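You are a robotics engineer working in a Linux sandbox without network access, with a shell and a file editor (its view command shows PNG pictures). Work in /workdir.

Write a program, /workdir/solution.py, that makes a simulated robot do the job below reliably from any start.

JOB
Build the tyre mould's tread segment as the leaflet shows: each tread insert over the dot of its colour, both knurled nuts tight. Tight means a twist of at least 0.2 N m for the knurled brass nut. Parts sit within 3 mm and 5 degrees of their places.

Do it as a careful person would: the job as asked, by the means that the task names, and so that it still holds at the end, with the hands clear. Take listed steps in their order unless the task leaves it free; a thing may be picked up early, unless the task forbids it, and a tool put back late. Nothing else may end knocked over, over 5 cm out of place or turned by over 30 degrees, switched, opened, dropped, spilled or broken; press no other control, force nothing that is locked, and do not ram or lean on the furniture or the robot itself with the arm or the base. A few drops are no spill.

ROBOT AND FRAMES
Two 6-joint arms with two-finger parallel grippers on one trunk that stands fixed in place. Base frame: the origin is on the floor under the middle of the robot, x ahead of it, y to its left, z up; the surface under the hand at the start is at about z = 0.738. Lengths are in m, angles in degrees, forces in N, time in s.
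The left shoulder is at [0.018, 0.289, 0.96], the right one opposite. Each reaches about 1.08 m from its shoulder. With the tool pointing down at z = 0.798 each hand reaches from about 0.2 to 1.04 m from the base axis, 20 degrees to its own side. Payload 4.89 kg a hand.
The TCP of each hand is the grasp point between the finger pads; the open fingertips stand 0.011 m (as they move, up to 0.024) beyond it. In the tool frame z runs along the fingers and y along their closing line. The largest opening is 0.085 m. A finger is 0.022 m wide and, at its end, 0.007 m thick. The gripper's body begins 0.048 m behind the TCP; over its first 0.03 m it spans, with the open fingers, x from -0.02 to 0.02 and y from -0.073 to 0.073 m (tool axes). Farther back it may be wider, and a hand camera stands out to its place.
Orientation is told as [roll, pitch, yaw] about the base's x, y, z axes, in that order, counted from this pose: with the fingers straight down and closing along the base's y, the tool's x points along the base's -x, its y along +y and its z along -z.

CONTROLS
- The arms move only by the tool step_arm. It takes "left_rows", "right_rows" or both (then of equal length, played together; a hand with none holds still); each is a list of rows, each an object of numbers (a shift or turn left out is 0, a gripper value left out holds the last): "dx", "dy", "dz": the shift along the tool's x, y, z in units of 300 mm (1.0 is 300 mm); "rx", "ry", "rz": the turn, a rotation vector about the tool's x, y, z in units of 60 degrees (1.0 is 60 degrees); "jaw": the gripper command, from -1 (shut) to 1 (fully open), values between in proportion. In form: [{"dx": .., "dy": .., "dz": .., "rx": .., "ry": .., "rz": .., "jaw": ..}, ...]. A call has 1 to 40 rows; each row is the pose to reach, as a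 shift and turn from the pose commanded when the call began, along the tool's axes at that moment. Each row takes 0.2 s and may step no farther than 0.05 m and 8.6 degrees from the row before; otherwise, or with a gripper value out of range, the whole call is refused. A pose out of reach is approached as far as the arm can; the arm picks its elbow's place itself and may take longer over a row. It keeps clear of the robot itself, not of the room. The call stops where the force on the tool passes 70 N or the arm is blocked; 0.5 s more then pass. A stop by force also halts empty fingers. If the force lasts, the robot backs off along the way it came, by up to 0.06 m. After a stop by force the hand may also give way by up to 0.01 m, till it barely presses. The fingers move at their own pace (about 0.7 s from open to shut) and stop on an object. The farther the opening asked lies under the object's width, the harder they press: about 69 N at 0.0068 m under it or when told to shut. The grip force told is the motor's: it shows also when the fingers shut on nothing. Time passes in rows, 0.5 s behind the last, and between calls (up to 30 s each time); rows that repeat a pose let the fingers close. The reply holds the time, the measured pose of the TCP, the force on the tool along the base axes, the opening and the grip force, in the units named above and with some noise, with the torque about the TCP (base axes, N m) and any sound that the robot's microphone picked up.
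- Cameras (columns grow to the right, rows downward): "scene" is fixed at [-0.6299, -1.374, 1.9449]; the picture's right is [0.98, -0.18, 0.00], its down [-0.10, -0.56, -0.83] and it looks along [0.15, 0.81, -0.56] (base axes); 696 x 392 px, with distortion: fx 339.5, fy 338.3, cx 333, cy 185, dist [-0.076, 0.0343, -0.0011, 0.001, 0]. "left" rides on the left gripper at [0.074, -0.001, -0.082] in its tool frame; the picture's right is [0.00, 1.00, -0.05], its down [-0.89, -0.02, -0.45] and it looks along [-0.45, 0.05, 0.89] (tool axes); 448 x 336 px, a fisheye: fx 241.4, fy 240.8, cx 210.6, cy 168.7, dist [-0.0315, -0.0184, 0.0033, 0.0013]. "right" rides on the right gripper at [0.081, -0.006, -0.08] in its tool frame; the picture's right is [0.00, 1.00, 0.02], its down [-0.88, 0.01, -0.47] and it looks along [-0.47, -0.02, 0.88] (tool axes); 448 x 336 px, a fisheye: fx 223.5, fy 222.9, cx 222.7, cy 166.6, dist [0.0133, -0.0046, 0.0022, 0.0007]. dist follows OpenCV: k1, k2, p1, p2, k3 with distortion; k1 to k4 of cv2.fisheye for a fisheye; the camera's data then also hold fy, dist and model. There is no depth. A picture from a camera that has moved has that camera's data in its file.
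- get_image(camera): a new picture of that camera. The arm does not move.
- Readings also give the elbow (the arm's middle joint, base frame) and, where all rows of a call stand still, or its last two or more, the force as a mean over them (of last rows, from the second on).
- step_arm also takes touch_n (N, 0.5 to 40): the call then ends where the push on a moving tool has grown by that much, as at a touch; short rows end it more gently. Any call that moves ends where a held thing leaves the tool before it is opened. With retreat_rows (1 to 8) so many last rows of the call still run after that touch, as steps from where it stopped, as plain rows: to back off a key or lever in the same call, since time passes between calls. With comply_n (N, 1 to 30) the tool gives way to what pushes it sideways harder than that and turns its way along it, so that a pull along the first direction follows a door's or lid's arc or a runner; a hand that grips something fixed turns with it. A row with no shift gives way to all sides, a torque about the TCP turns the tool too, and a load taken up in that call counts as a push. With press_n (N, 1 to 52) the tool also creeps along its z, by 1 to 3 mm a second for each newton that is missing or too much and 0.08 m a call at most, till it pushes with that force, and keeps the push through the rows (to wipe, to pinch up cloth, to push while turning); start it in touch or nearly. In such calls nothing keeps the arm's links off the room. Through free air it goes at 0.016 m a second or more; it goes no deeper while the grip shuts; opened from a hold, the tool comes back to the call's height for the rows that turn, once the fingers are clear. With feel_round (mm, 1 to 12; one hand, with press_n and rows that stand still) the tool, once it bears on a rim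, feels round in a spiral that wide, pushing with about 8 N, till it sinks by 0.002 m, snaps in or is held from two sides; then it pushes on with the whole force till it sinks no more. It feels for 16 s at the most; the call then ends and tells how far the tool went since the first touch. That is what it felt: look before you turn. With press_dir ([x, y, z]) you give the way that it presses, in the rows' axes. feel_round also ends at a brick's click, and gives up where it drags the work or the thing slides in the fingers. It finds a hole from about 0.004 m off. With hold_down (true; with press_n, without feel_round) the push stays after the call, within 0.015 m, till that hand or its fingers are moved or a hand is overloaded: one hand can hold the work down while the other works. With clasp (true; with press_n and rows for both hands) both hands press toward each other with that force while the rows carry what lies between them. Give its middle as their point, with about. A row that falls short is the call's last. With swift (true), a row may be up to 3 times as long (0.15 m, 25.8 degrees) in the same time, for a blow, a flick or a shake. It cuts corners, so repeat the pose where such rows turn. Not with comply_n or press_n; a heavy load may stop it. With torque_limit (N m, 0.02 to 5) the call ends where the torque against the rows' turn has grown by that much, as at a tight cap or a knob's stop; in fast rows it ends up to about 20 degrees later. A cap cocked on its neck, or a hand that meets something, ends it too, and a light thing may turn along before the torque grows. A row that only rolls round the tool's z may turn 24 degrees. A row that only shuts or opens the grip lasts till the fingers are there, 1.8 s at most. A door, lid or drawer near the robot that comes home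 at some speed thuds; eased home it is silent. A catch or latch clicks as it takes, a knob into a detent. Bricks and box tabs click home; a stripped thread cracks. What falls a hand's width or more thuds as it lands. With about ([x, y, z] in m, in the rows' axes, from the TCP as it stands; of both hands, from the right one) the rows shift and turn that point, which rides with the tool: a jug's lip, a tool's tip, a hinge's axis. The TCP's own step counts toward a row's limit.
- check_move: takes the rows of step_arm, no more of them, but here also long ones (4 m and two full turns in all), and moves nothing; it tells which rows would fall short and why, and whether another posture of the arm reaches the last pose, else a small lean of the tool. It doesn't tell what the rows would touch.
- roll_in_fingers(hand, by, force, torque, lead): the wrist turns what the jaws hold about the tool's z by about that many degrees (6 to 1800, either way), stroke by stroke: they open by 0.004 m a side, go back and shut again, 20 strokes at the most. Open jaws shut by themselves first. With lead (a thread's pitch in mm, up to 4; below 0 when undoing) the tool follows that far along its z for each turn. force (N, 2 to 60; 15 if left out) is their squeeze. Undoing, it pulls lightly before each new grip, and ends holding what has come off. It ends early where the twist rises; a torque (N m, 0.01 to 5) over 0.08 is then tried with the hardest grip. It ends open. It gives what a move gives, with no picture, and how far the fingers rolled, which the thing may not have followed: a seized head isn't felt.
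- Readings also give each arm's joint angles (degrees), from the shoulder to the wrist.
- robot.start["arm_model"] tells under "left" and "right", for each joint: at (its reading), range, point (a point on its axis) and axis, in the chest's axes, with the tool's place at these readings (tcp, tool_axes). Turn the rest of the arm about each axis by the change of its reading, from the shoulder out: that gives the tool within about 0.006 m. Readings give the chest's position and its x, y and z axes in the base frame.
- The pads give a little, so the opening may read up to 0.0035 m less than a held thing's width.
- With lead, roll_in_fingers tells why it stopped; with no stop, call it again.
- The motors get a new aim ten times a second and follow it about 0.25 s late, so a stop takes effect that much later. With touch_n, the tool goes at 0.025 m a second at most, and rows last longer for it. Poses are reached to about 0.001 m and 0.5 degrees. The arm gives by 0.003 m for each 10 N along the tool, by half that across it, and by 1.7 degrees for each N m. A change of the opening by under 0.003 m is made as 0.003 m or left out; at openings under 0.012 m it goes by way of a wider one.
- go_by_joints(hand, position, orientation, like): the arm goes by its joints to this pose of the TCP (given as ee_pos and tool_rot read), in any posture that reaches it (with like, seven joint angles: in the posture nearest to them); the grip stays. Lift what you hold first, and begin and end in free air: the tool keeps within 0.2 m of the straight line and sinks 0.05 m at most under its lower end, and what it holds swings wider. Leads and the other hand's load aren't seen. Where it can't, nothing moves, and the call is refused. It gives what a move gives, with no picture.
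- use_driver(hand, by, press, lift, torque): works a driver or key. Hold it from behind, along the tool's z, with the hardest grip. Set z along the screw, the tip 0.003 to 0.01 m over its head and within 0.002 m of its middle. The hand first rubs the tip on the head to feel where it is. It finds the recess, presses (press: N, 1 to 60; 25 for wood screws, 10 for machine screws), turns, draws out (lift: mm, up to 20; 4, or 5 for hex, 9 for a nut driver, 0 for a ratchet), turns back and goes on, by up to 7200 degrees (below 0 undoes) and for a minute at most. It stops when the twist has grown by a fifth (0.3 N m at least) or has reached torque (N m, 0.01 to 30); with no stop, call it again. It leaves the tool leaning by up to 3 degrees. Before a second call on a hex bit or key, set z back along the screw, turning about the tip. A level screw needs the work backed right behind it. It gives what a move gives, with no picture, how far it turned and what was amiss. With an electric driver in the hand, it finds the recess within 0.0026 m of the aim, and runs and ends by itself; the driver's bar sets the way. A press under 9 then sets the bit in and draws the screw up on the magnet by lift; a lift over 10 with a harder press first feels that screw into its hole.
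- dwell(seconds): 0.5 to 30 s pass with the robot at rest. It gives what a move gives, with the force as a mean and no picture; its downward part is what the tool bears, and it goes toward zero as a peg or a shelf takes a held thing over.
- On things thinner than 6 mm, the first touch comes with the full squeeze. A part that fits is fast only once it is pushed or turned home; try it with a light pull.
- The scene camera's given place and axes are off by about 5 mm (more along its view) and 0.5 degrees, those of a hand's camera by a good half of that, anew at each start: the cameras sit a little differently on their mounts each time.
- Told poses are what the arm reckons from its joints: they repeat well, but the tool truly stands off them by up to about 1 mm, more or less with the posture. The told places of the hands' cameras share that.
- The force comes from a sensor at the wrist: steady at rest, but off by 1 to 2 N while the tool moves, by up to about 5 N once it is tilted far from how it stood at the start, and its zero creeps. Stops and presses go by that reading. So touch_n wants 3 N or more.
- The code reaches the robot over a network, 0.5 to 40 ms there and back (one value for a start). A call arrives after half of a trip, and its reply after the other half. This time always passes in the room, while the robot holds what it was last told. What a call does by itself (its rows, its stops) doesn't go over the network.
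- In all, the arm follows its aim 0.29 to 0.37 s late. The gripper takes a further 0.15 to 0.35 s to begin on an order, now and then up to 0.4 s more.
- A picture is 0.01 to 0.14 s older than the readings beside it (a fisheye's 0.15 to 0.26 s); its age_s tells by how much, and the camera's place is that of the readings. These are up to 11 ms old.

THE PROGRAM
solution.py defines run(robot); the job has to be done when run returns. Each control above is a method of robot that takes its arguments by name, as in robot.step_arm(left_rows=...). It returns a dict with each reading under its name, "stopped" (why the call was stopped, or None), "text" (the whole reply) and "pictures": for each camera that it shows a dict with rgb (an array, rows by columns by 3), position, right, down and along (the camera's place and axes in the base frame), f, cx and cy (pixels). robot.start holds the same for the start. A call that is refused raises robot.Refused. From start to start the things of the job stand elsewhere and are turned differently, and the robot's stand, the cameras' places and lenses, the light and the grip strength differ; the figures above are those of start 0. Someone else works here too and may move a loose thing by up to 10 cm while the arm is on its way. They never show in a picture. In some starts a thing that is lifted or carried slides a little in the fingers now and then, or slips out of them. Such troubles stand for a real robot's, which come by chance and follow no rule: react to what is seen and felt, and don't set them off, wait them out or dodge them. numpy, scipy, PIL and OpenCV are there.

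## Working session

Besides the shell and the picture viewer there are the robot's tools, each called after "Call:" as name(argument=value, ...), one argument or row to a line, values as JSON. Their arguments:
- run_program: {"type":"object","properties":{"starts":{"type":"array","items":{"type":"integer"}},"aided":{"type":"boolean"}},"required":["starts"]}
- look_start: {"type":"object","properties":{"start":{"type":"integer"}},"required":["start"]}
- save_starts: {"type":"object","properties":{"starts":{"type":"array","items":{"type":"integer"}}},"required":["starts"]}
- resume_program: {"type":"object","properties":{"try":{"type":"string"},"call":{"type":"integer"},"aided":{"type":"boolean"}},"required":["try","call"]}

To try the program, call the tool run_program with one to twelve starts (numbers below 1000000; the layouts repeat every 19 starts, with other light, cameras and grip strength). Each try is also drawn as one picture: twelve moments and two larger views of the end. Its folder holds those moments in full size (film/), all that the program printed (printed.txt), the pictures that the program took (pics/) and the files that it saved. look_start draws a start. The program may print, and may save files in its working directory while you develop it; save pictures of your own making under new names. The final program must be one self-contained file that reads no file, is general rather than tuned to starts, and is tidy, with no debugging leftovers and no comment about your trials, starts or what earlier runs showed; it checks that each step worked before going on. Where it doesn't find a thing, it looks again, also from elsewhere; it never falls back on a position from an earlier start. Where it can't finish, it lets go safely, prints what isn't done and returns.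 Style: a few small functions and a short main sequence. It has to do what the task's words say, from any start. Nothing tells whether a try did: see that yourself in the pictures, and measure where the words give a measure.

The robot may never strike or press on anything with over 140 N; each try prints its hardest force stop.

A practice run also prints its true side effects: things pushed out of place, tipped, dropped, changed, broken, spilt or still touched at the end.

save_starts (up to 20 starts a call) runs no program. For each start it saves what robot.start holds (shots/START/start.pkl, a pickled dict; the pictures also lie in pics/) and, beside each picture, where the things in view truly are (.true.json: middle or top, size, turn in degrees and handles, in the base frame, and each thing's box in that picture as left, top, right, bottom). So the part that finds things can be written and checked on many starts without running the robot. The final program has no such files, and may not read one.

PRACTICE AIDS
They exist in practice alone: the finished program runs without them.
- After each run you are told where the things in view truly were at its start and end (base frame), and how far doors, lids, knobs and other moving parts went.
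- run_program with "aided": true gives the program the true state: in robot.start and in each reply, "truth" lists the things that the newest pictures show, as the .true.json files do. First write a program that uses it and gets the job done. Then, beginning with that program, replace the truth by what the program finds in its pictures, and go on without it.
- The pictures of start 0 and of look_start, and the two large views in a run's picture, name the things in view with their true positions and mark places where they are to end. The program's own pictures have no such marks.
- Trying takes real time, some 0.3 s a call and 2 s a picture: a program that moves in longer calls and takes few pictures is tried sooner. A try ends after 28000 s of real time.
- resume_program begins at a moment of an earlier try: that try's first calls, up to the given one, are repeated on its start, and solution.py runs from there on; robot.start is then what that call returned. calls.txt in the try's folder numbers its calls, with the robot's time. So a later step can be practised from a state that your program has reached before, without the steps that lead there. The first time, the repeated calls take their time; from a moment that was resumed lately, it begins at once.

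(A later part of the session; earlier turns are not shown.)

View /workdir/v/a.png

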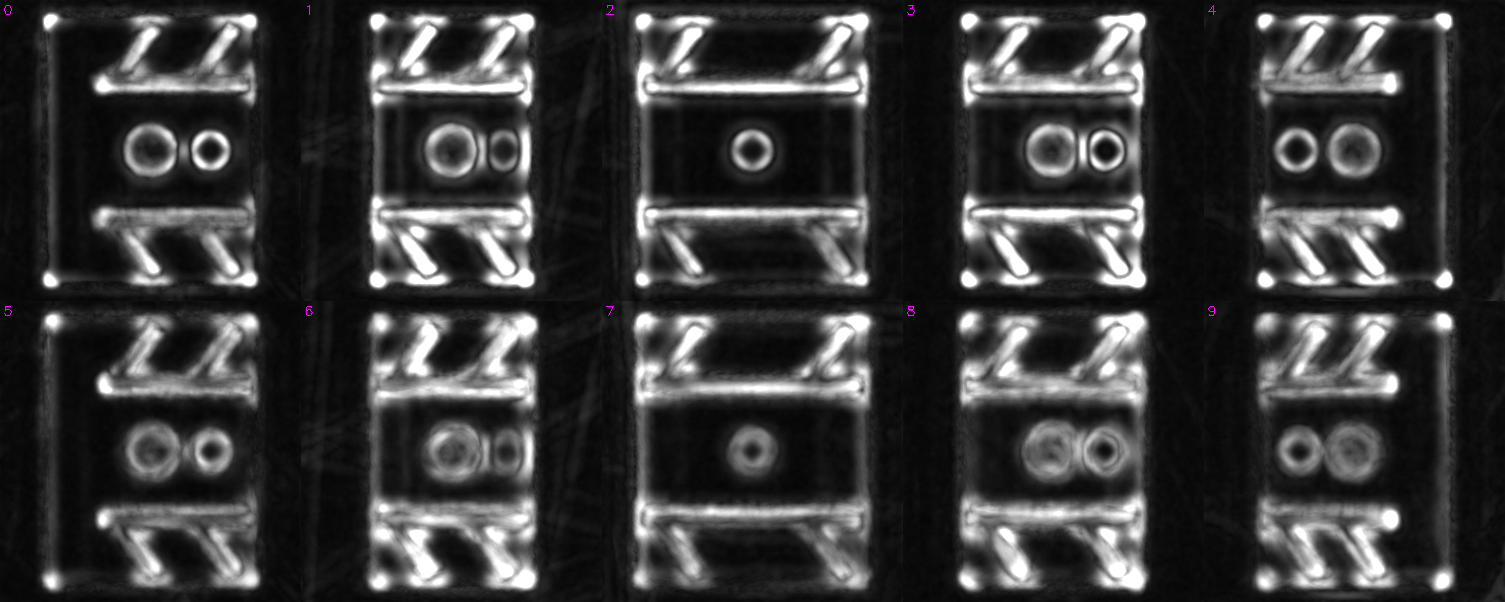

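```bash
cd /workdir && ls -la . dev && cat dev/s1_core.py dev/s2_arm.py
```

```text
.:
total 76
drwxr-xr-x  8 agent agent  4096 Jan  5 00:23 .
drwxr-xr-x 22 root  root   4096 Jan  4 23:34 ..
drwxr-xr-x  3 agent agent  4096 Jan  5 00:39 dev
-rw-r--r--  1 agent agent   483 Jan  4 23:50 mont.py
drwxr-xr-x  2 agent agent  4096 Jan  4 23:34 pics
drwxr-xr-x 30 agent agent  4096 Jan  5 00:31 runs
drwxr-xr-x 41 agent agent  4096 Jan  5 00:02 shots
-rw-r--r--  1 agent agent 29395 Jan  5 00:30 solution.py
drwxr-xr-x  3 agent agent  4096 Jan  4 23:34 start0
-rw-r--r--  1 agent agent   435 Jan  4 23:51 things.py
drwxr-xr-x  2 agent agent  4096 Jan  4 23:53 v

dev:
total 108
drwxr-xr-x 3 agent agent 4096 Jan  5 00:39 .
drwxr-xr-x 8 agent agent 4096 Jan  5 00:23 ..
-rw-r--r-- 1 agent agent 2329 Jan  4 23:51 base.py
drwxr-xr-x 2 agent agent 4096 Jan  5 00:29 data
-rw-r--r-- 1 agent agent 1843 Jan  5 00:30 ld.py
-rw-r--r-- 1 agent agent  374 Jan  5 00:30 mkx.py
-rw-r--r-- 1 agent agent 1273 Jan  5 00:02 ortho.py
-rw-r--r-- 1 agent agent 1127 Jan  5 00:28 prep.py
-rw-r--r-- 1 agent agent 5451 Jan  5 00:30 s1_core.py
-rw-r--r-- 1 agent agent 3178 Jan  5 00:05 s2_arm.py
-rw-r--r-- 1 agent agent 3820 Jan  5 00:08 s3_base.py
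-rw-r--r-- 1 agent agent 6085 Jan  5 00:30 s4_shapes.py
-rw-r--r-- 1 agent agent 3555 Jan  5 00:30 s5_fit.py
-rw-r--r-- 1 agent agent  492 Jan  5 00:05 t1.py
-rw-r--r-- 1 agent agent  643 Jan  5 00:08 t2.py
-rw-r--r-- 1 agent agent  538 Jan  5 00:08 t3.py
-rw-r--r-- 1 agent agent  513 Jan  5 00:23 t4.py
-rw-r--r-- 1 agent agent  389 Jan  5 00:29 t5.py
-rw-r--r-- 1 agent agent  666 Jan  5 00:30 t6.py
-rw-r--r-- 1 agent agent  294 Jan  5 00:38 t7.py
-rw-r--r-- 1 agent agent 2951 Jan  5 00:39 t8.py
-rw-r--r-- 1 agent agent  810 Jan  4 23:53 viz.py
-rw-r--r-- 1 agent agent 2375 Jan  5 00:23 x_collect.py
-rw-r--r-- 1 agent agent  878 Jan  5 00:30 x_common.py
-rw-r--r-- 1 agent agent 2551 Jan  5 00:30 x_show.py
"""Builds the tyre mould's tread segment: inserts, pins, dowels, shoulder plates, clamps, nuts."""
import functools
import itertools

import cv2
import numpy as np
from scipy import ndimage
from scipy.optimize import least_squares
from scipy.spatial.transform import Rotation

MM = 0.001
X, Y, Z = np.eye(3)


# ---------------------------------------------------------------- poses (4 x 4) and pictures

def shift(x=0.0, y=0.0, z=0.0):
    pose = np.eye(4)
    pose[:3, 3] = x, y, z
    return pose


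def turn(degrees):
    """The pose that turns by this rotation vector."""
    pose = np.eye(4)
    pose[:3, :3] = cv2.Rodrigues(np.radians(np.asarray(degrees, float)))[0]
    return pose


def turn_of(pose):
    return Rotation.from_matrix(pose[:3, :3]).as_rotvec(degrees=True)


def put(pose, points):
    return np.asarray(points) @ pose[:3, :3].T + pose[:3, 3]


def norm(vectors):
    return np.linalg.norm(vectors, axis=-1)


def unit(vectors):
    return vectors / (norm(vectors)[..., None] + 1e-12)


def wrap(degrees):
    return (degrees + 180) % 360 - 180


def heading(vector):
    return np.degrees(np.arctan2(vector[1], vector[0]))


def swing(start, end):
    """The shortest rotation vector that takes one direction to another."""
    axis = np.cross(start, end)
    return unit(axis) * np.degrees(np.arctan2(norm(axis), np.dot(start, end)))


inv = np.linalg.inv
DOWN = turn(180 * Y)


class View:
    """A fisheye picture, with the pose and the opening that the hand had."""

    def __init__(self, picture, tool, opening, mount):
        self.rgb = picture["rgb"].astype(np.float32)
        self.focal = np.array([picture["f"], picture["fy"]])
        self.centre = np.array([picture["cx"], picture["cy"]])
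        self.lens = np.append(np.asarray(picture["dist"])[::-1], 1.0)
        self.told = shift(*picture["position"])
        self.told[:3, :3] = np.transpose([picture[axis] for axis in ("right", "down", "along")])
        self.tool, self.opening, self.pose = tool, opening, self.told @ mount

    def project(self, points):
        local = (points - self.pose[:3, 3]) @ self.pose[:3, :3]
        radius = np.hypot(local[..., 0], local[..., 1]) + 1e-12
        angle = np.arctan2(radius, local[..., 2])
        stretch = angle * np.polyval(self.lens, np.minimum(angle, 1.3) ** 2) / radius
        return local[..., :2] * stretch[..., None] * self.focal + self.centre

    def clear(self):
        """1 where the picture shows the room, 0 on the gripper and outside the lens."""
        mask = cv2.dilate((self.rgb.max(-1) > 6).astype(np.uint8), np.ones((3, 3)))
        mask[np.hypot(*((np.indices(mask.shape)[::-1].T - self.centre) / self.focal).T) < 0.85] = 1
        for block in gripper_blocks(self.opening)[:7]:
            outline = self.project(put(self.tool, skin(*block, 10 * MM))).round().astype(np.int32)
            cv2.fillConvexPoly(mask, cv2.convexHull(outline), 0)
        return cv2.erode(mask, np.ones((5, 5)), borderValue=0).astype(np.float32)

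    def vivid(self):
        """The picture smoothed, with its colours weighted over its shading."""
        return cv2.GaussianBlur(2 * self.rgb - self.rgb.mean(-1, keepdims=True), (0, 0), 0.7)

    def faint(self):
        """The change of colour from pixel to pixel that begins to count as an edge."""
        return 3 + 0.06 * cv2.GaussianBlur(self.rgb.mean(-1), (0, 0), 4)

    def edges(self):
        """For each pixel, its edge's strength (0 to 1) times the cosine and sine of twice its direction."""
        down, right = np.gradient(self.vivid, axis=(0, 1))
        xx, yy, xy = ((a * b).sum(-1) for a, b in ((right, right), (down, down), (right, down)))
        return np.dstack([xx - yy, 2 * xy]) / (xx + yy + self.faint ** 2)[..., None]


def sample(image, pixels):
    """The image's values at these places (any shape, last axis: column, row); 0 outside."""
    grid = pixels.astype(np.float32).reshape(-1, pixels.shape[-2], 2)
    return cv2.remap(image, grid, None, cv2.INTER_LINEAR).reshape(pixels.shape[:-1] + image.shape[2:])


def plane(pose, half_x, half_y, step):
    """A grid of points in the pose's xy plane."""
    x, y = np.meshgrid(*(np.arange(-round(half / step), round(half / step) + 1) * step for half in (half_x, half_y)))
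    return put(pose, np.stack([x, y, 0 * x], -1))


def skin(low, high, step):
    """Points on the faces of a box."""
    axes = [np.linspace(a, b, int(abs(b - a) / step) + 2) for a, b in zip(low, high)]
    points = np.stack(np.meshgrid(*axes), -1).reshape(-1, 3)
    return points[((points == low) | (points == high)).any(1)]


def fingertip(opening):
    """How far the fingertips stand beyond the TCP: the fingers swing on links."""
    return np.sqrt((57.5 * MM) ** 2 - (opening / 2 - 5.7 * MM) ** 2) - 33.3 * MM


def gripper_blocks(opening):
    """Boxes, in the tool's frame, round the fingers, the palm, the body and the camera."""
    pad, tip = opening / 2 / MM, fingertip(opening) / MM
    finger = [((-11, pad, tip - 14), (11, pad + 7.5, tip)), ((-11, pad, tip - 36), (11, pad + 13, tip - 14)),
              ((-19.5, min(pad, 20), -70), (19.5, pad + 31, tip - 38))]
    palm = [((-30, -62, -105), (30, 62, -68)), ((-45, -62, -260), (45, 62, -105)), ((45, -28, -130), (110, 28, -70))]
    return np.concatenate([finger, np.multiply(finger, [1, -1, 1]), palm]) * MM


# ---------------------------------------------------------------- the arms

class Failed(Exception):
    """A step did not work."""


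class Arm:
    OPEN, WRIST, SIDE, REACH = 0.085, 0.242, 0.134, 0.808

    def __init__(self, robot, hand):
        self.robot, self.hand, self.reply = robot, hand, robot.start
        self.sign = 1 if hand == "left" else -1
        self.shoulder = np.add(robot.start["chest position"], [0.06, 0.42 * self.sign, 0])
        self.mount = np.eye(4)

    def read(self, name):
        return np.array(self.reply[f"{self.hand}_{name}"])

    @property
    def pose(self):
        angles = Rotation.from_euler("xyz", self.read("tool_rot"), degrees=True)
        return shift(*self.read("ee_pos")) @ turn(angles.as_rotvec(degrees=True)) @ DOWN

    def posture(self, tool):
        """How far the arm stretches for this pose, the way that it points, and the tool's lean and spin."""
        wrist = tool[:3, 3] - self.WRIST * tool[:3, 2] - self.shoulder
        pan = heading(wrist) + self.sign * np.degrees(np.arcsin(min(1, self.SIDE / norm(wrist[:2]))))
        across = turn(pan * Z)[:3, 1]
        stretch = norm(wrist + self.sign * self.SIDE * across - 0.1 * unit(np.cross(tool[:3, 2], across)))
        lean = swing(-Z, tool[:3, 2])
        spin = heading((turn(-lean) @ tool @ DOWN)[:3, 0])
        return stretch, pan, lean, pan + wrap(spin - pan)

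    def reaches(self, tool):
        stretch, pan, _, spin = self.posture(tool)
        return 0.17 < stretch < self.REACH and abs(spin - pan) < 165

    def way(self, start, end, pace):
        """Poses from start to end, a row apart, that turn the wrist through its free range."""
        a, b = (np.hstack([pose[:3, 3], *self.posture(pose)[2:]]) for pose in (start, end))
        count = int(max(norm((b - a)[:3]) / pace, (norm((b - a)[3:6]) + abs(b - a)[6]) / 8)) + 1
        return [shift(*s[:3]) @ turn(s[3:6]) @ turn(s[6] * Z) @ DOWN for s in np.linspace(a, b, count + 1)[1:]]

    def play(self, steps, opening=None, **options):
        """One call of step_arm; the steps are poses in the tool's frame."""
        rows = [dict(zip(("dx", "dy", "dz", "rx", "ry", "rz"), np.append(s[:3, 3] / 0.3, turn_of(s) / 60).tolist()))
                for s in steps]
        if opening is not None:
            rows[0]["jaw"] = float(np.clip(2 * opening / self.OPEN - 1, -1, 1))
        self.reply = self.robot.step_arm(**{f"{self.hand}_rows": rows}, **options)
        return self.reply["stopped"]

    def move(self, *goals, opening=None, pace=0.045):
        poses = [p for a, b in zip((self.pose,) + goals, goals) for p in self.way(a, b, pace)] + [goals[-1]] * 3
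        while poses:
            steps = [inv(self.pose) @ p for p in poses[:40]]
            steps = list(itertools.takewhile(lambda step: norm(turn_of(step)) < 165, steps))
            if self.play(steps, opening):
                raise Failed(f"the {self.hand} arm was stopped: {self.reply['stopped']}")
            poses = poses[len(steps):]

    def look(self):
        picture = self.robot.get_image(camera=self.hand)["pictures"][self.hand]
        return View(picture, self.pose, float(self.read("opening")), self.mount)
```

```bash
cd /workdir/dev && cat s3_base.py s4_shapes.py s5_fit.py
```

```text
# ---------------------------------------------------------------- the base plate

DOTS = {"red": -77.2, "yellow": -39.6, "green": 0.0, "blue": 41.6, "white": 79.2}


def tint(rgb, colour):
    """How strongly each pixel shows a dot's colour."""
    r, g, b = np.moveaxis(rgb, -1, 0)
    return {"red": lambda: r - np.maximum(g, b), "yellow": lambda: np.minimum(r, g) - b,
            "green": lambda: g - np.maximum(r, b), "blue": lambda: b - np.maximum(r, g),
            "white": lambda: rgb.min(-1)}[colour]()


def spots(image, radius):
    """How much each round spot of this radius stands out from all that lies around it."""
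    blurred = cv2.GaussianBlur(image, (0, 0), radius / 2)
    size = 2 * round(1.7 * radius) + 1
    ring = cv2.circle(np.zeros((size, size), np.uint8), (size // 2, size // 2), size // 2, 1)
    return blurred - cv2.dilate(blurred, ring)


def spot_base(view, height):
    """The base plate's rough pose from its row of dots, and how plainly the faintest dot shows."""
    step = 1.5 * MM
    grid = plane(shift(*view.pose[:2, 3], height), 0.45, 0.45, step)
    top = sample(view.rgb, view.project(grid))
    found = {colour: cv2.dilate(spots(tint(top, colour), 4), np.ones((5, 5))) for colour in DOTS}
    greens = np.argwhere(found["green"] > 8)[:, ::-1]
    best = (0, None)
    for yaw, scale in itertools.product(range(0, 360, 2), (0.88, 0.92, 0.96, 1.0, 1.04)) if len(greens) else ():
        along = turn(yaw * Z)[:2, 0] * scale * MM / step
        shown = np.array([sample(found[colour], greens + x * along) for colour, x in DOTS.items()])
        score = shown.min(0) + 0.01 * shown.mean(0)
        column, row = greens[score.argmax()]
        best = max(best, (score.max(), shift(*grid[row, column]) @ turn(yaw * Z)), key=lambda b: b[0])
    return best


def dot_pixel(view, pose, colour, radius, within):
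    """Where the picture shows the middle of a dot that lies near this pose; None if it shows none."""
    step = radius / 16
    pixels = view.project(plane(pose, within + radius, within + radius, step))
    image = tint(sample(view.rgb, pixels), colour)
    found = spots(image, 16)[16:-16, 16:-16]
    row, column = np.add(np.unravel_index(found.argmax(), found.shape), 16)
    apart = np.hypot(*(np.indices(image.shape) - np.array([row, column])[:, None, None]))
    inside, outside = np.median(image[apart < 10]), np.median(image[abs(apart - 24) < 2])
    weight = np.clip(2 * (image - outside) / (inside - outside + 1e-6) - 0.5, 0, 1) * (apart < 24)
    if found.max() < 8 or not 0.75 < weight.sum() / (np.pi * 16 ** 2) < 1.3:
        return None
    return sample(pixels.astype(np.float32), np.array([ndimage.center_of_mass(weight)[::-1]]))[0].astype(float)


def calibrate(views, base):
    """The camera's true seat on the hand, the base plate's pose and the parts' scale, from the dots."""
    def unpack(p):
        return shift(*p[:3] * MM) @ turn(p[3:6]), base @ shift(*p[6:9] * MM) @ turn(p[9] * Z), 0.965 + p[10] / 100

    def errors(p):
        mount, pose, scale = unpack(p)
        for view in views:
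            view.pose = view.told @ mount
        misses = [view.project(put(pose, DOTS[colour] * MM * scale * X)) - pixel for view, colour, pixel in seen]
        return np.hstack(misses + [0.05 * p[:6] / [3, 3, 3, 0.3, 0.3, 0.3]])

    values = np.zeros(11)
    for within in (25 * MM, 8 * MM):
        _, pose, scale = unpack(values)
        seen = [(view, colour, dot_pixel(view, pose @ shift(x * MM * scale), colour, 6 * MM * scale, within))
                for view in views for colour, x in DOTS.items()]
        seen = [sight for sight in seen if sight[2] is not None]
        result = least_squares(errors, values, loss="soft_l1", f_scale=0.2)
        values = result.x
    DBG.update(res=result,seen=seen)
    return unpack(values)
DBG={}

# ---------------------------------------------------------------- the parts' shapes (mm, before scaling)

class Shape:
    """A solid made of an outline (x, z): drawn out along y to a width or, without one, spun about z."""
    FAR, CELL = 30.0, 0.5

    def __init__(self, outline, width=None, rings=(), spacing=3.0):
        outline = np.array(outline, float)
        self.width, self.corner = width, outline.min(0) - self.FAR
        self.low, self.high = (np.array([x, side * (width or 2 * outline[:, 0].max()) / 2, z])
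                               for side, (x, z) in ((-1, outline.min(0)), (1, outline.max(0))))
        self.middle = (self.low + self.high) / 2
        cells = np.indices(((np.ptp(outline, axis=0) + 2 * self.FAR) / self.CELL).astype(int)).T * self.CELL
        inside = np.zeros(cells.shape[:2], np.uint8)
        cv2.fillPoly(inside, [((outline - self.corner) / self.CELL).round().astype(np.int32)], 1)
        depth = ndimage.distance_transform_edt(inside) - inside - ndimage.distance_transform_edt(1 - inside)
        self.nearness = np.maximum(depth * self.CELL + self.FAR, 0).astype(np.float32)
        edges = list(self.trace(np.insert(outline, 1, 0, 1), spacing))
        for centre, radius, normal in rings:
            lay = turn(swing(Z, normal))[:3, :3]
            edges += [(centre + radius * lay @ spin[0], lay @ spin[1], normal, normal, Z)
                      for spin in (turn(a * Z)[:3, :3] for a in range(0, 360, 30))]
        self.points, self.tangents, self.faces, self.others, sharp = np.array(edges).transpose(1, 0, 2)
        self.sharp = sharp.any(1)

    def trace(self, corners, spacing):
        """Points on the edges, each with its tangent, the normals of its two faces and whether it is sharp."""
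        for before, start, end in zip(np.roll(corners, 1, 0), corners, np.roll(corners, -1, 0)):
            along, face, last = unit(end - start), np.cross(Y, unit(end - start)), np.cross(Y, unit(start - before))
            count = round(norm(end - start) / spacing)
            line = [start + (end - start) * (i + 0.5) / count for i in range(count)]
            if self.width:
                yield from ((p + side * self.width / 2, along, face, side, Z) for p in line for side in (Y, -Y))
                across = np.linspace(-0.45, 0.45, round(self.width / spacing)) * self.width
                yield from ((start + y * Y, Y, face, last, Z) for y in across if face @ last < 0.9)
            elif start[0] > 0:
                count = max(20, round(2 * np.pi * start[0] / spacing))
                for spin in (turn(360 * i / count * Z)[:3, :3] for i in range(count)):
                    yield spin @ start, spin @ Y, spin @ face, spin @ last, Z * (max(abs(face[2]), abs(last[2])) > 0.99)
                for a, p in itertools.product(range(0, 360, 20), line if end[0] > 0 else ()):
                    left, spin, right = (turn((a + b) * Z)[:3, :3] for b in (-10, 0, 10))
                    yield spin @ p, spin @ along, left @ face, right @ face, 0 * Z

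    def distance(self, points):
        x, y, z = np.moveaxis(points, -1, 0)
        flat = np.stack([x if self.width else np.hypot(x, y), z], -1)
        gap = self.FAR - sample(self.nearness, (flat - self.corner) / self.CELL)
        return np.maximum(gap, abs(y) - self.width / 2) if self.width else gap


def spun(*half, **options):
    return Shape(list(half) + [(-r, z) for r, z in half[::-1]], **options)


def tread(x):
    """The height of the tread's curved floor over the carrier."""
    return GEO['h0'] + x ** 2 / GEO['R2']


def insert_shape(colour, length):
    place = DOTS[colour]
    top = [(x, tread(place + x)) for x in np.linspace(length / 2, -length / 2, 5)]
    marks = [(DOT_SHIFT[colour], GEO['rd'])] + [(0, GEO['rh'])] * (colour != "green")
    rings = [(np.array([x, 0, tread(place + x)]), r, unit(Z - 2 * (place + x) / GEO['R2'] * X)) for x, r in marks]
    return Shape([(-length / 2, 0), (length / 2, 0)] + top, 54, rings)

GEO=dict(h0=22,R2=660,rd=3.5,rh=5.3)
DOT_SHIFT = {"red": 10, "yellow": 10, "green": 0, "blue": -10, "white": -10}
SHAPES = {colour: insert_shape(colour, length) for colour, length in zip(DOTS, (42, 32, 46, 36, 38))}
SHAPES.update(
    pin=spun((3.5, 0), (5, 2), (5, 16), (6, 16), (6, 26), (5.5, 27), spacing=2),
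    dowel=spun((3.5, 0), (5, 2), (5, 26), (3.5, 28), spacing=2),
    plate=Shape([(-98.2, 0), (98.2, 0)] + [(x, 35.4 + x * x / 660) for x in np.linspace(98.2, -98.2, 13)], 18, spacing=5),
    clamp=Shape([(-18, 0), (18, 0), (18, 44.5), (-30, 44.5), (-30, 38.5), (-18, 38.5)], 52, [(44.5 * Z, 4.5, Z)]),
    nut=spun((15, 0), (15, 15), rings=[(15 * Z, 4, Z), (0 * Z, 4, -Z)]))


class Part:
    """A shape at a pose, at the kit's scale."""

    def __init__(self, kind, pose, scale, shape=None):
        self.kind, self.pose, self.scale, self.shape = kind, pose, scale, shape or SHAPES[kind]
        self.size = scale * MM

    def at(self, pose):
        return Part(self.kind, pose, self.scale, self.shape)

    @property
    def middle(self):
        return put(self.pose, self.shape.middle * self.size)

    @property
    def points(self):
        return put(self.pose, self.shape.points * self.size)

    def distance(self, points):
        return self.shape.distance(put(inv(self.pose), points) / self.size) * self.size

    def outline(self, view, others=()):
        """Points on the edges that face the camera and are not hidden, and their tangents."""
        shape, camera = self.shape, view.pose[:3, 3]
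        sight = unit(put(inv(self.pose), camera) - shape.points * self.size)
        one, two = (shape.faces * sight).sum(1), (shape.others * sight).sum(1)
        shown = np.where(shape.sharp, np.maximum(one, two) > 0.1, one * two < 0)
        points, tangents = self.points[shown], shape.tangents[shown] @ self.pose[:3, :3].T
        rays = points + unit(camera - points) * np.array([1, 2.5, 5, 8, 12, 17, 23, 30, 38, 48])[:, None, None] * MM
        free = np.all([part.distance(rays).min(0) > -0.4 * MM for part in (self, *others)], 0)
        return points[free], tangents[free]


# ---------------------------------------------------------------- matching shapes to pictures

def traced(view, points, tangents):
    """Where edge points fall in the picture, and the edges' normals there."""
    pixels = view.project(points)
    return pixels, unit(view.project(points + 0.5 * MM * tangents) - pixels)[..., ::-1] * [1, -1]


def agreement(view, points, tangents):
    """How well the picture's edges follow each edge point (-1 to 1), and whether the point is in sight."""
    pixels, normals = traced(view, points, tangents)
    c, s = np.moveaxis(normals, -1, 0)
    edges, weight = sample(view.edges, pixels), sample(view.clear, pixels)
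    return weight * (edges[..., 0] * (c * c - s * s) + edges[..., 1] * 2 * c * s), weight


def match(part, views, others=(), shifts=np.zeros((1, 3))):
    """How well the pictures show the part's edges (up to 1), for each shift of the part."""
    total, count = np.zeros(len(shifts)), 10
    for view in views:
        points, tangents = part.outline(view, others)
        if len(points):
            agree, weight = agreement(view, points + shifts[:, None], tangents)
            total, count = total + agree.sum(1), count + weight.sum(1)
    return total / count


def edge_misses(part, view, others, within):
    """For each edge point: the way to the picture's edge (px), its trust and how a move of the part changes it."""
    points, tangents = part.outline(view, others)
    if not len(points):
        return np.zeros((0, 8))
    pixels, normals = traced(view, points, tangents)
    steps = np.arange(-within - 0.5, within + 0.6, 0.25)
    lines = pixels[:, None] + steps[:, None] * normals[:, None]
    colours = sum(sample(view.vivid, lines + a * normals[:, None, ::-1] * [1, -1]) for a in (-1, 0, 1)) / 3
    change = norm(colours[:, 4:] - colours[:, :-4]) / (sample(view.faint, pixels)[:, None] + 1e-3)
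    peaks = (change == ndimage.maximum_filter1d(change, 7, axis=1, mode="constant", cval=0))
    peaks[:, [0, -1]] = False
    trust = peaks * sample(view.clear, lines[:, 2:-2]) * change ** 2 / (1 + change ** 2)
    best = (trust * change ** 0.5 * np.exp(-(steps[2:-2] / within) ** 2)).argmax(1)
    near = np.maximum(change - 0.8 * change[np.arange(len(best)), best, None], 0) * (abs(steps[2:-2] - steps[2 + best, None]) < 1.1)
    misses = near @ steps[2:-2] / (near.sum(1) + 1e-9)
    slopes = np.stack([((view.project(points + 0.1 * MM * axis) - pixels) * normals).sum(1) * 10 for axis in (X, Y, Z)], 1)
    turns = np.cross((points - part.middle) / MM, slopes) * np.radians(1)
    return np.column_stack([misses, trust[np.arange(len(best)), best], slopes, turns])


def fit(part, views, freedom, axes=np.eye(3), others=(), reaches=(4, 3, 3, 2, 2)):
    """The part moved onto the pictures' edges. freedom: its likely shifts (mm) and turns (degrees) on the axes."""
    basis, moved = np.kron(np.eye(2), axes) * freedom, np.zeros(6)
    for within in reaches:
        rows = np.vstack([edge_misses(part, view, others, within) for view in views])
        misses, trust, slopes, step = rows[:, 0], rows[:, 1], rows[:, 2:] @ basis, np.zeros(6)
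        for tolerance in np.geomspace(within, 0.25 * within, 6):
            weighted = slopes.T * trust / (1 + ((misses - slopes @ step) / tolerance) ** 2) ** 2
            step = np.linalg.solve(weighted @ slopes + np.eye(6), weighted @ misses - moved)
        moved, step = moved + step, basis @ step
        part = part.at(shift(*part.middle + step[:3] * MM) @ turn(step[3:]) @ shift(*-part.middle) @ part.pose)
    return part
```

```bash
cd /workdir/dev && cat ld.py x_common.py mkx.py x_show.py x_collect.py viz.py
```

```text
import sys,time,pickle,glob;sys.path.insert(0,'/workdir/dev')
import os
for f in sorted(glob.glob('/workdir/dev/s[0-9]*.py')): exec(compile(open(f).read(),f,'exec'))
from viz import sheet
np.set_printoptions(precision=2,suppress=True,linewidth=170)
def unpack_view(d):
    v=View.__new__(View);v.__dict__.update(d);v.rgb=v.rgb.astype(np.float32);return v
def loadrun(name):
    D=pickle.load(open(f'/workdir/runs/{name}/P.pkl','rb'));D['V']=[unpack_view(d) for d in D['P']];return D
def data(i):
    D=pickle.load(open(f'/workdir/dev/data/{i}.pkl','rb'));D['V']=[unpack_view(d) for d in D.pop('P')];return D
def kind(t):
    n=t['name'].split()[-1]
    return t['name'].split('-')[0] if n=='insert' else n
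def crop(v,c,half,size=110):
    d=unit(np.array(c)-v.pose[:3,3]);T=shift(*c);x=unit(np.cross(v.pose[:3,1],d));T[:3,0]=-x;T[:3,1]=-np.cross(d,x)
    return sample(v.rgb,v.project(plane(T,half,half,2*half/size)))
def true_part(t,k):
    kd=kind(t);sh=SHAPES[kd]
    return Part(kd,shift(*t['centre'])@turn(t['yaw']*Z)@shift(*-sh.middle*k*MM),k)
def over(v,parts,half,size=300,c=None,others=(),draw=True):
    c=parts[0].middle if c is None else np.array(c)
    d=unit(c-v.pose[:3,3]);T=shift(*c);x=unit(np.cross(v.pose[:3,1],d));T[:3,0]=-x;T[:3,1]=-np.cross(d,x);T[:3,2]=d
    uv=v.project(plane(T,half,half,2*half/size)).astype(np.float32)
    im=np.clip(cv2.remap(v.rgb,uv,None,cv2.INTER_CUBIC),0,255).astype(np.uint8)
    for p in parts if draw else ():
        P,_=p.outline(v,others)
        if not len(P): continue
        ok=sample(v.clear,v.project(P))>.5
        r=(P-v.pose[:3,3])@T[:3,:3];q=r[:,:2]/r[:,2:]*norm(c-v.pose[:3,3])/(2*half/size)+size/2
        for a,o in zip(q,ok):
            if abs(a).max()<2000: cv2.circle(im,tuple(np.round(a).astype(int)),1 if size>200 else 0,(255,0,0) if o else (0,0,255),-1)
    return im
import pickle,time
np.set_printoptions(precision=2,suppress=True,linewidth=170)
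def eye(point, distance, spin, lean=0.0):
    return shift(*point) @ turn(spin * Z) @ turn(lean * Y) @ DOWN @ shift(0.31 * distance - 0.08, 0, 0.083 - 0.95 * distance)
def pack(v,**kw):
    d={k:v.__dict__[k] for k in ('focal','centre','lens','told','tool','opening','pose')};d['rgb']=v.rgb.astype(np.uint8);d.update(kw);return d
def kind(t):
    n=t['name'].split()[-1]
    return t['name'].split('-')[0] if n=='insert' else n
def true_part(t,k):
    kd=kind(t);sh=SHAPES[kd]
    return Part(kd,shift(*t['centre'][:2],t['foot_top_z'][0])@turn(t['yaw']*Z)@shift(*-sh.middle[:2]*k*MM),k)
def six(T): return np.append(T[:3,3]*1000,turn_of(T)).round(1)
park=lambda a: shift(0.35,0.6*a.sign,1.05)@DOWN
def up(T,h): return shift(z=h)@T
LOG=open('log.txt','w')
def log(*a): print(*a,file=LOG,flush=True)
import sys,glob,pickle,numpy as np
i=int(sys.argv[2]);D=pickle.load(open(f'data/{i}.pkl','rb'))
s=''.join(open(f).read() for f in sorted(glob.glob('s[1-5]*.py')))+open('x_common.py').read()
s+='CAL='+repr({h:[c[0].tolist(),c[1].tolist(),float(c[2])] for h,c in D['cal'].items()})+'\nTRUTH='+repr(D['truth'])+'\n'
open('../solution.py','w').write(s+open(sys.argv[1]).read())
def run(robot):
    L,R=Arm(robot,'left'),Arm(robot,'right');P=[]
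    for a in (L,R): a.mount=np.array(CAL[a.hand][0]);a.B=np.array(CAL[a.hand][1])
    B=L.B;k=CAL['left'][2];f=heading(B[:,1])
    R.move(park(R))
    G=B@shift(-.085,-.04,.04)@turn(90*Z)@DOWN
    L.move(up(G,.05),G,opening=0.01)
    for i in range(4):
        log('hold',six(inv(G)@L.pose),L.read('ft_force'),L.read('opening'));L.play([np.eye(4)]*3)
    for d in (.0003,.0003,.0003,-.0003,-.0003,-.0003):
        L.play([shift(d)]*3);log('step',d,six(inv(G)@L.pose))
    for i in range(3):
        L.move(G);log('again',six(inv(G)@L.pose))
    log(L.play([shift(z=.001*i) for i in range(1,25)],touch_n=4),six(inv(B)@L.pose),L.read('ft_force'));L.play([np.eye(4)]*3);log(six(inv(B)@L.pose),L.reply['text'])
    L.move(up(G,.1),opening=.085)
    for kd,w,h in (('green',54,6),('red',54,10),('blue',54,10),('plate',18,25),('pin',12,19),('dowel',10,20),('clamp',52,25),('nut',30,8)):
        t=[t for t in TRUTH if kind(t)==kd];t=min(t,key=lambda t:t['centre'][1])
        a,b=(L,R) if put(inv(B),t['centre'])[0]<0 else (R,L)
        b.move(park(b))
        p=true_part(t,k);V=[]
        for s in (-35,35):
            a.move(up(a.pose,.02),up(eye(p.middle,.19,f+s),.03),eye(p.middle,.19,f+s));V.append(a.look())
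        p=fit(p,V,[3,3,.5,.01,.01,3])
        if not p.shape.width: p=p.at(shift(*p.pose[:3,3])@turn(f*Z))
        W=w*k*MM
        G=min((p.pose@shift(0,0,h*MM+fingertip(W))@turn(s*Z)@DOWN for s in (0,180)),key=lambda T:abs(a.posture(T)[3]-a.posture(T)[1]))
        a.move(up(G,.08),opening=W+.016);a.move(G,pace=.012);P.append(pack(a.look(),tag=kd+' pre'))
        a.play([np.eye(4)],opening=0);log(kd,'grip',a.read('opening'),W,a.read('finger_force'),a.read('ft_force'),six(inv(G)@a.pose))
        hold=inv(a.pose)@p.pose
        a.move(up(G,.12));P.append(pack(a.look(),tag=kd+' held',part=a.pose@hold,kind=kd));log(a.read('opening'),a.read('ft_force'))
        C=np.array([.42,0.05,.98])
        for l in (0,25,55):
            T=shift(*C)@turn(-a.sign*l*X)@DOWN@shift(z=-.03)
            a.move(T);part=a.pose@hold
            E=eye(C,.155,-90*b.sign,-72)
            if l==0: b.move(shift(y=.15*b.sign)@E,E)
            P.append(pack(b.look(),tag=kd+' show',part=part,kind=kd,holder=a.pose,hopen=float(a.read('opening'))))
        b.move(shift(y=.15*b.sign)@E,park(b))
        a.move(up(G,.12),up(G,.02));a.move(up(G,.0005),pace=.005);a.play([np.eye(4)],opening=W+.016);a.move(up(G,.12));a.move(up(G,.2),opening=.085)
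        pickle.dump(dict(P=P),open('P.pkl','wb'))
import pickle,time
def eye(point, distance, spin, lean=0.0):
    """The tool pose from which the hand's camera sees this point clear of the fingers."""
    return shift(*point) @ turn(spin * Z) @ turn(lean * Y) @ DOWN @ shift(0.31 * distance - 0.08, 0, 0.083 - 0.95 * distance)
def pack(v,**kw):
    d=dict(v.__dict__);d['rgb']=v.rgb.astype(np.uint8);d.update(kw);return d
def run(robot):
    L,R=Arm(robot,'left'),Arm(robot,'right');P=[]
    sc,B=max((spot_base(View(robot.start['pictures'][a.hand],a.pose,.085,a.mount),0.766) for a in (L,R)),key=lambda b:b[0])
    f=heading(B[:,1]);truth={}
    def note(rep):
        for t in rep.get('truth',[]): truth[(t['name'],tuple(np.round(t['centre'],2)))]=t
    note(robot.start)
    def snap(a,T,tag):
        if not a.reaches(T): return
        a.move(T);rep=robot.get_image(camera=a.hand);note(rep)
        P.append(pack(View(rep['pictures'][a.hand],a.pose,.085,a.mount),hand=a.hand,tag=tag,goal=T,truth=rep.get('truth')))
    park=lambda a: shift(0.35,0.6*a.sign,1.05)@DOWN
    R.move(park(R))
    for a in (L,R):
        for d,s,l in ((.25,0,0),(.17,0,25),(.2,0,-20),(.19,-80,0),(.19,0,0),(.19,80,0)):
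            snap(a,eye(B[:3,3],d,f+s,l),'cal')
        snap(a,eye(B[:3,3],.19,a.posture(a.pose)[1]+160,0),'cal')
        for k,x in enumerate((0,-.18,-.36) if a is L else (0.0,.18,.36)):
            for y in (-.17,-.04,.09)[::(-1)**k]:
                T=[T for T in (eye(put(B,[x,y,-.025]),.3,f,l) for l in (15,5,-5,-15,-25)) if a.reaches(T)][0]
                snap(a,T,'survey')
        a.move(park(a))
    rng=np.random.default_rng(int(abs(B[0,3])*1e5))
    for a in (R,L):
        for t in sorted(list(truth.values()),key=lambda t:t['centre'][1]):
            if t['name'].split()[-1] not in ('pin','dowel','insert','plate','clamp','nut') or (put(inv(B),t['centre'])[0]>0)!=(a is R): continue
            s0=rng.uniform(-70,70)
            for s in (s0,s0-70*np.sign(s0)):
                Ts=[T for T in (eye(t['centre'],.18,f+s,0)for _ in [0]) if a.reaches(T)] or [T for T in (shift(*t['centre'])@turn(-l*Y)@eye([0,0,0],.2,f+s,0) for l in (10,20,30)) if a.reaches(T)]
                if Ts:
                    a.move(shift(z=.05)@a.pose,shift(z=.05)@Ts[0]);snap(a,Ts[0],'close');P[-1]['thing']=t
        a.move(shift(z=.1)@a.pose,park(a))
    pickle.dump(dict(P=P,B=B,truth=list(truth.values())),open('P.pkl','wb'))

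import numpy as np,cv2,pickle
def sheet(ims,name,cols=3,scale=1.0,flip=False,labels=None):
    ims=[(i['rgb'] if isinstance(i,dict) else i) for i in ims]
    ims=[np.ascontiguousarray(i[::-1,::-1] if flip else i) for i in ims]
    ims=[cv2.cvtColor(i,cv2.COLOR_GRAY2RGB) if i.ndim==2 else i for i in ims]
    ims=[cv2.resize(np.clip(i,0,255).astype(np.uint8),None,fx=scale,fy=scale,interpolation=cv2.INTER_CUBIC) for i in ims]
    h=max(i.shape[0] for i in ims);w=max(i.shape[1] for i in ims)
    rows=(len(ims)+cols-1)//cols
    S=np.zeros((rows*h,cols*w,3),np.uint8)
    for k,i in enumerate(ims):
        cv2.putText(i,str(labels[k] if labels else k),(3,14),0,0.45,(255,0,255),1)
        S[k//cols*h:k//cols*h+i.shape[0],k%cols*w:k%cols*w+i.shape[1]]=i
    cv2.imwrite(f'/workdir/v/{name}.png',S[...,::-1])
```

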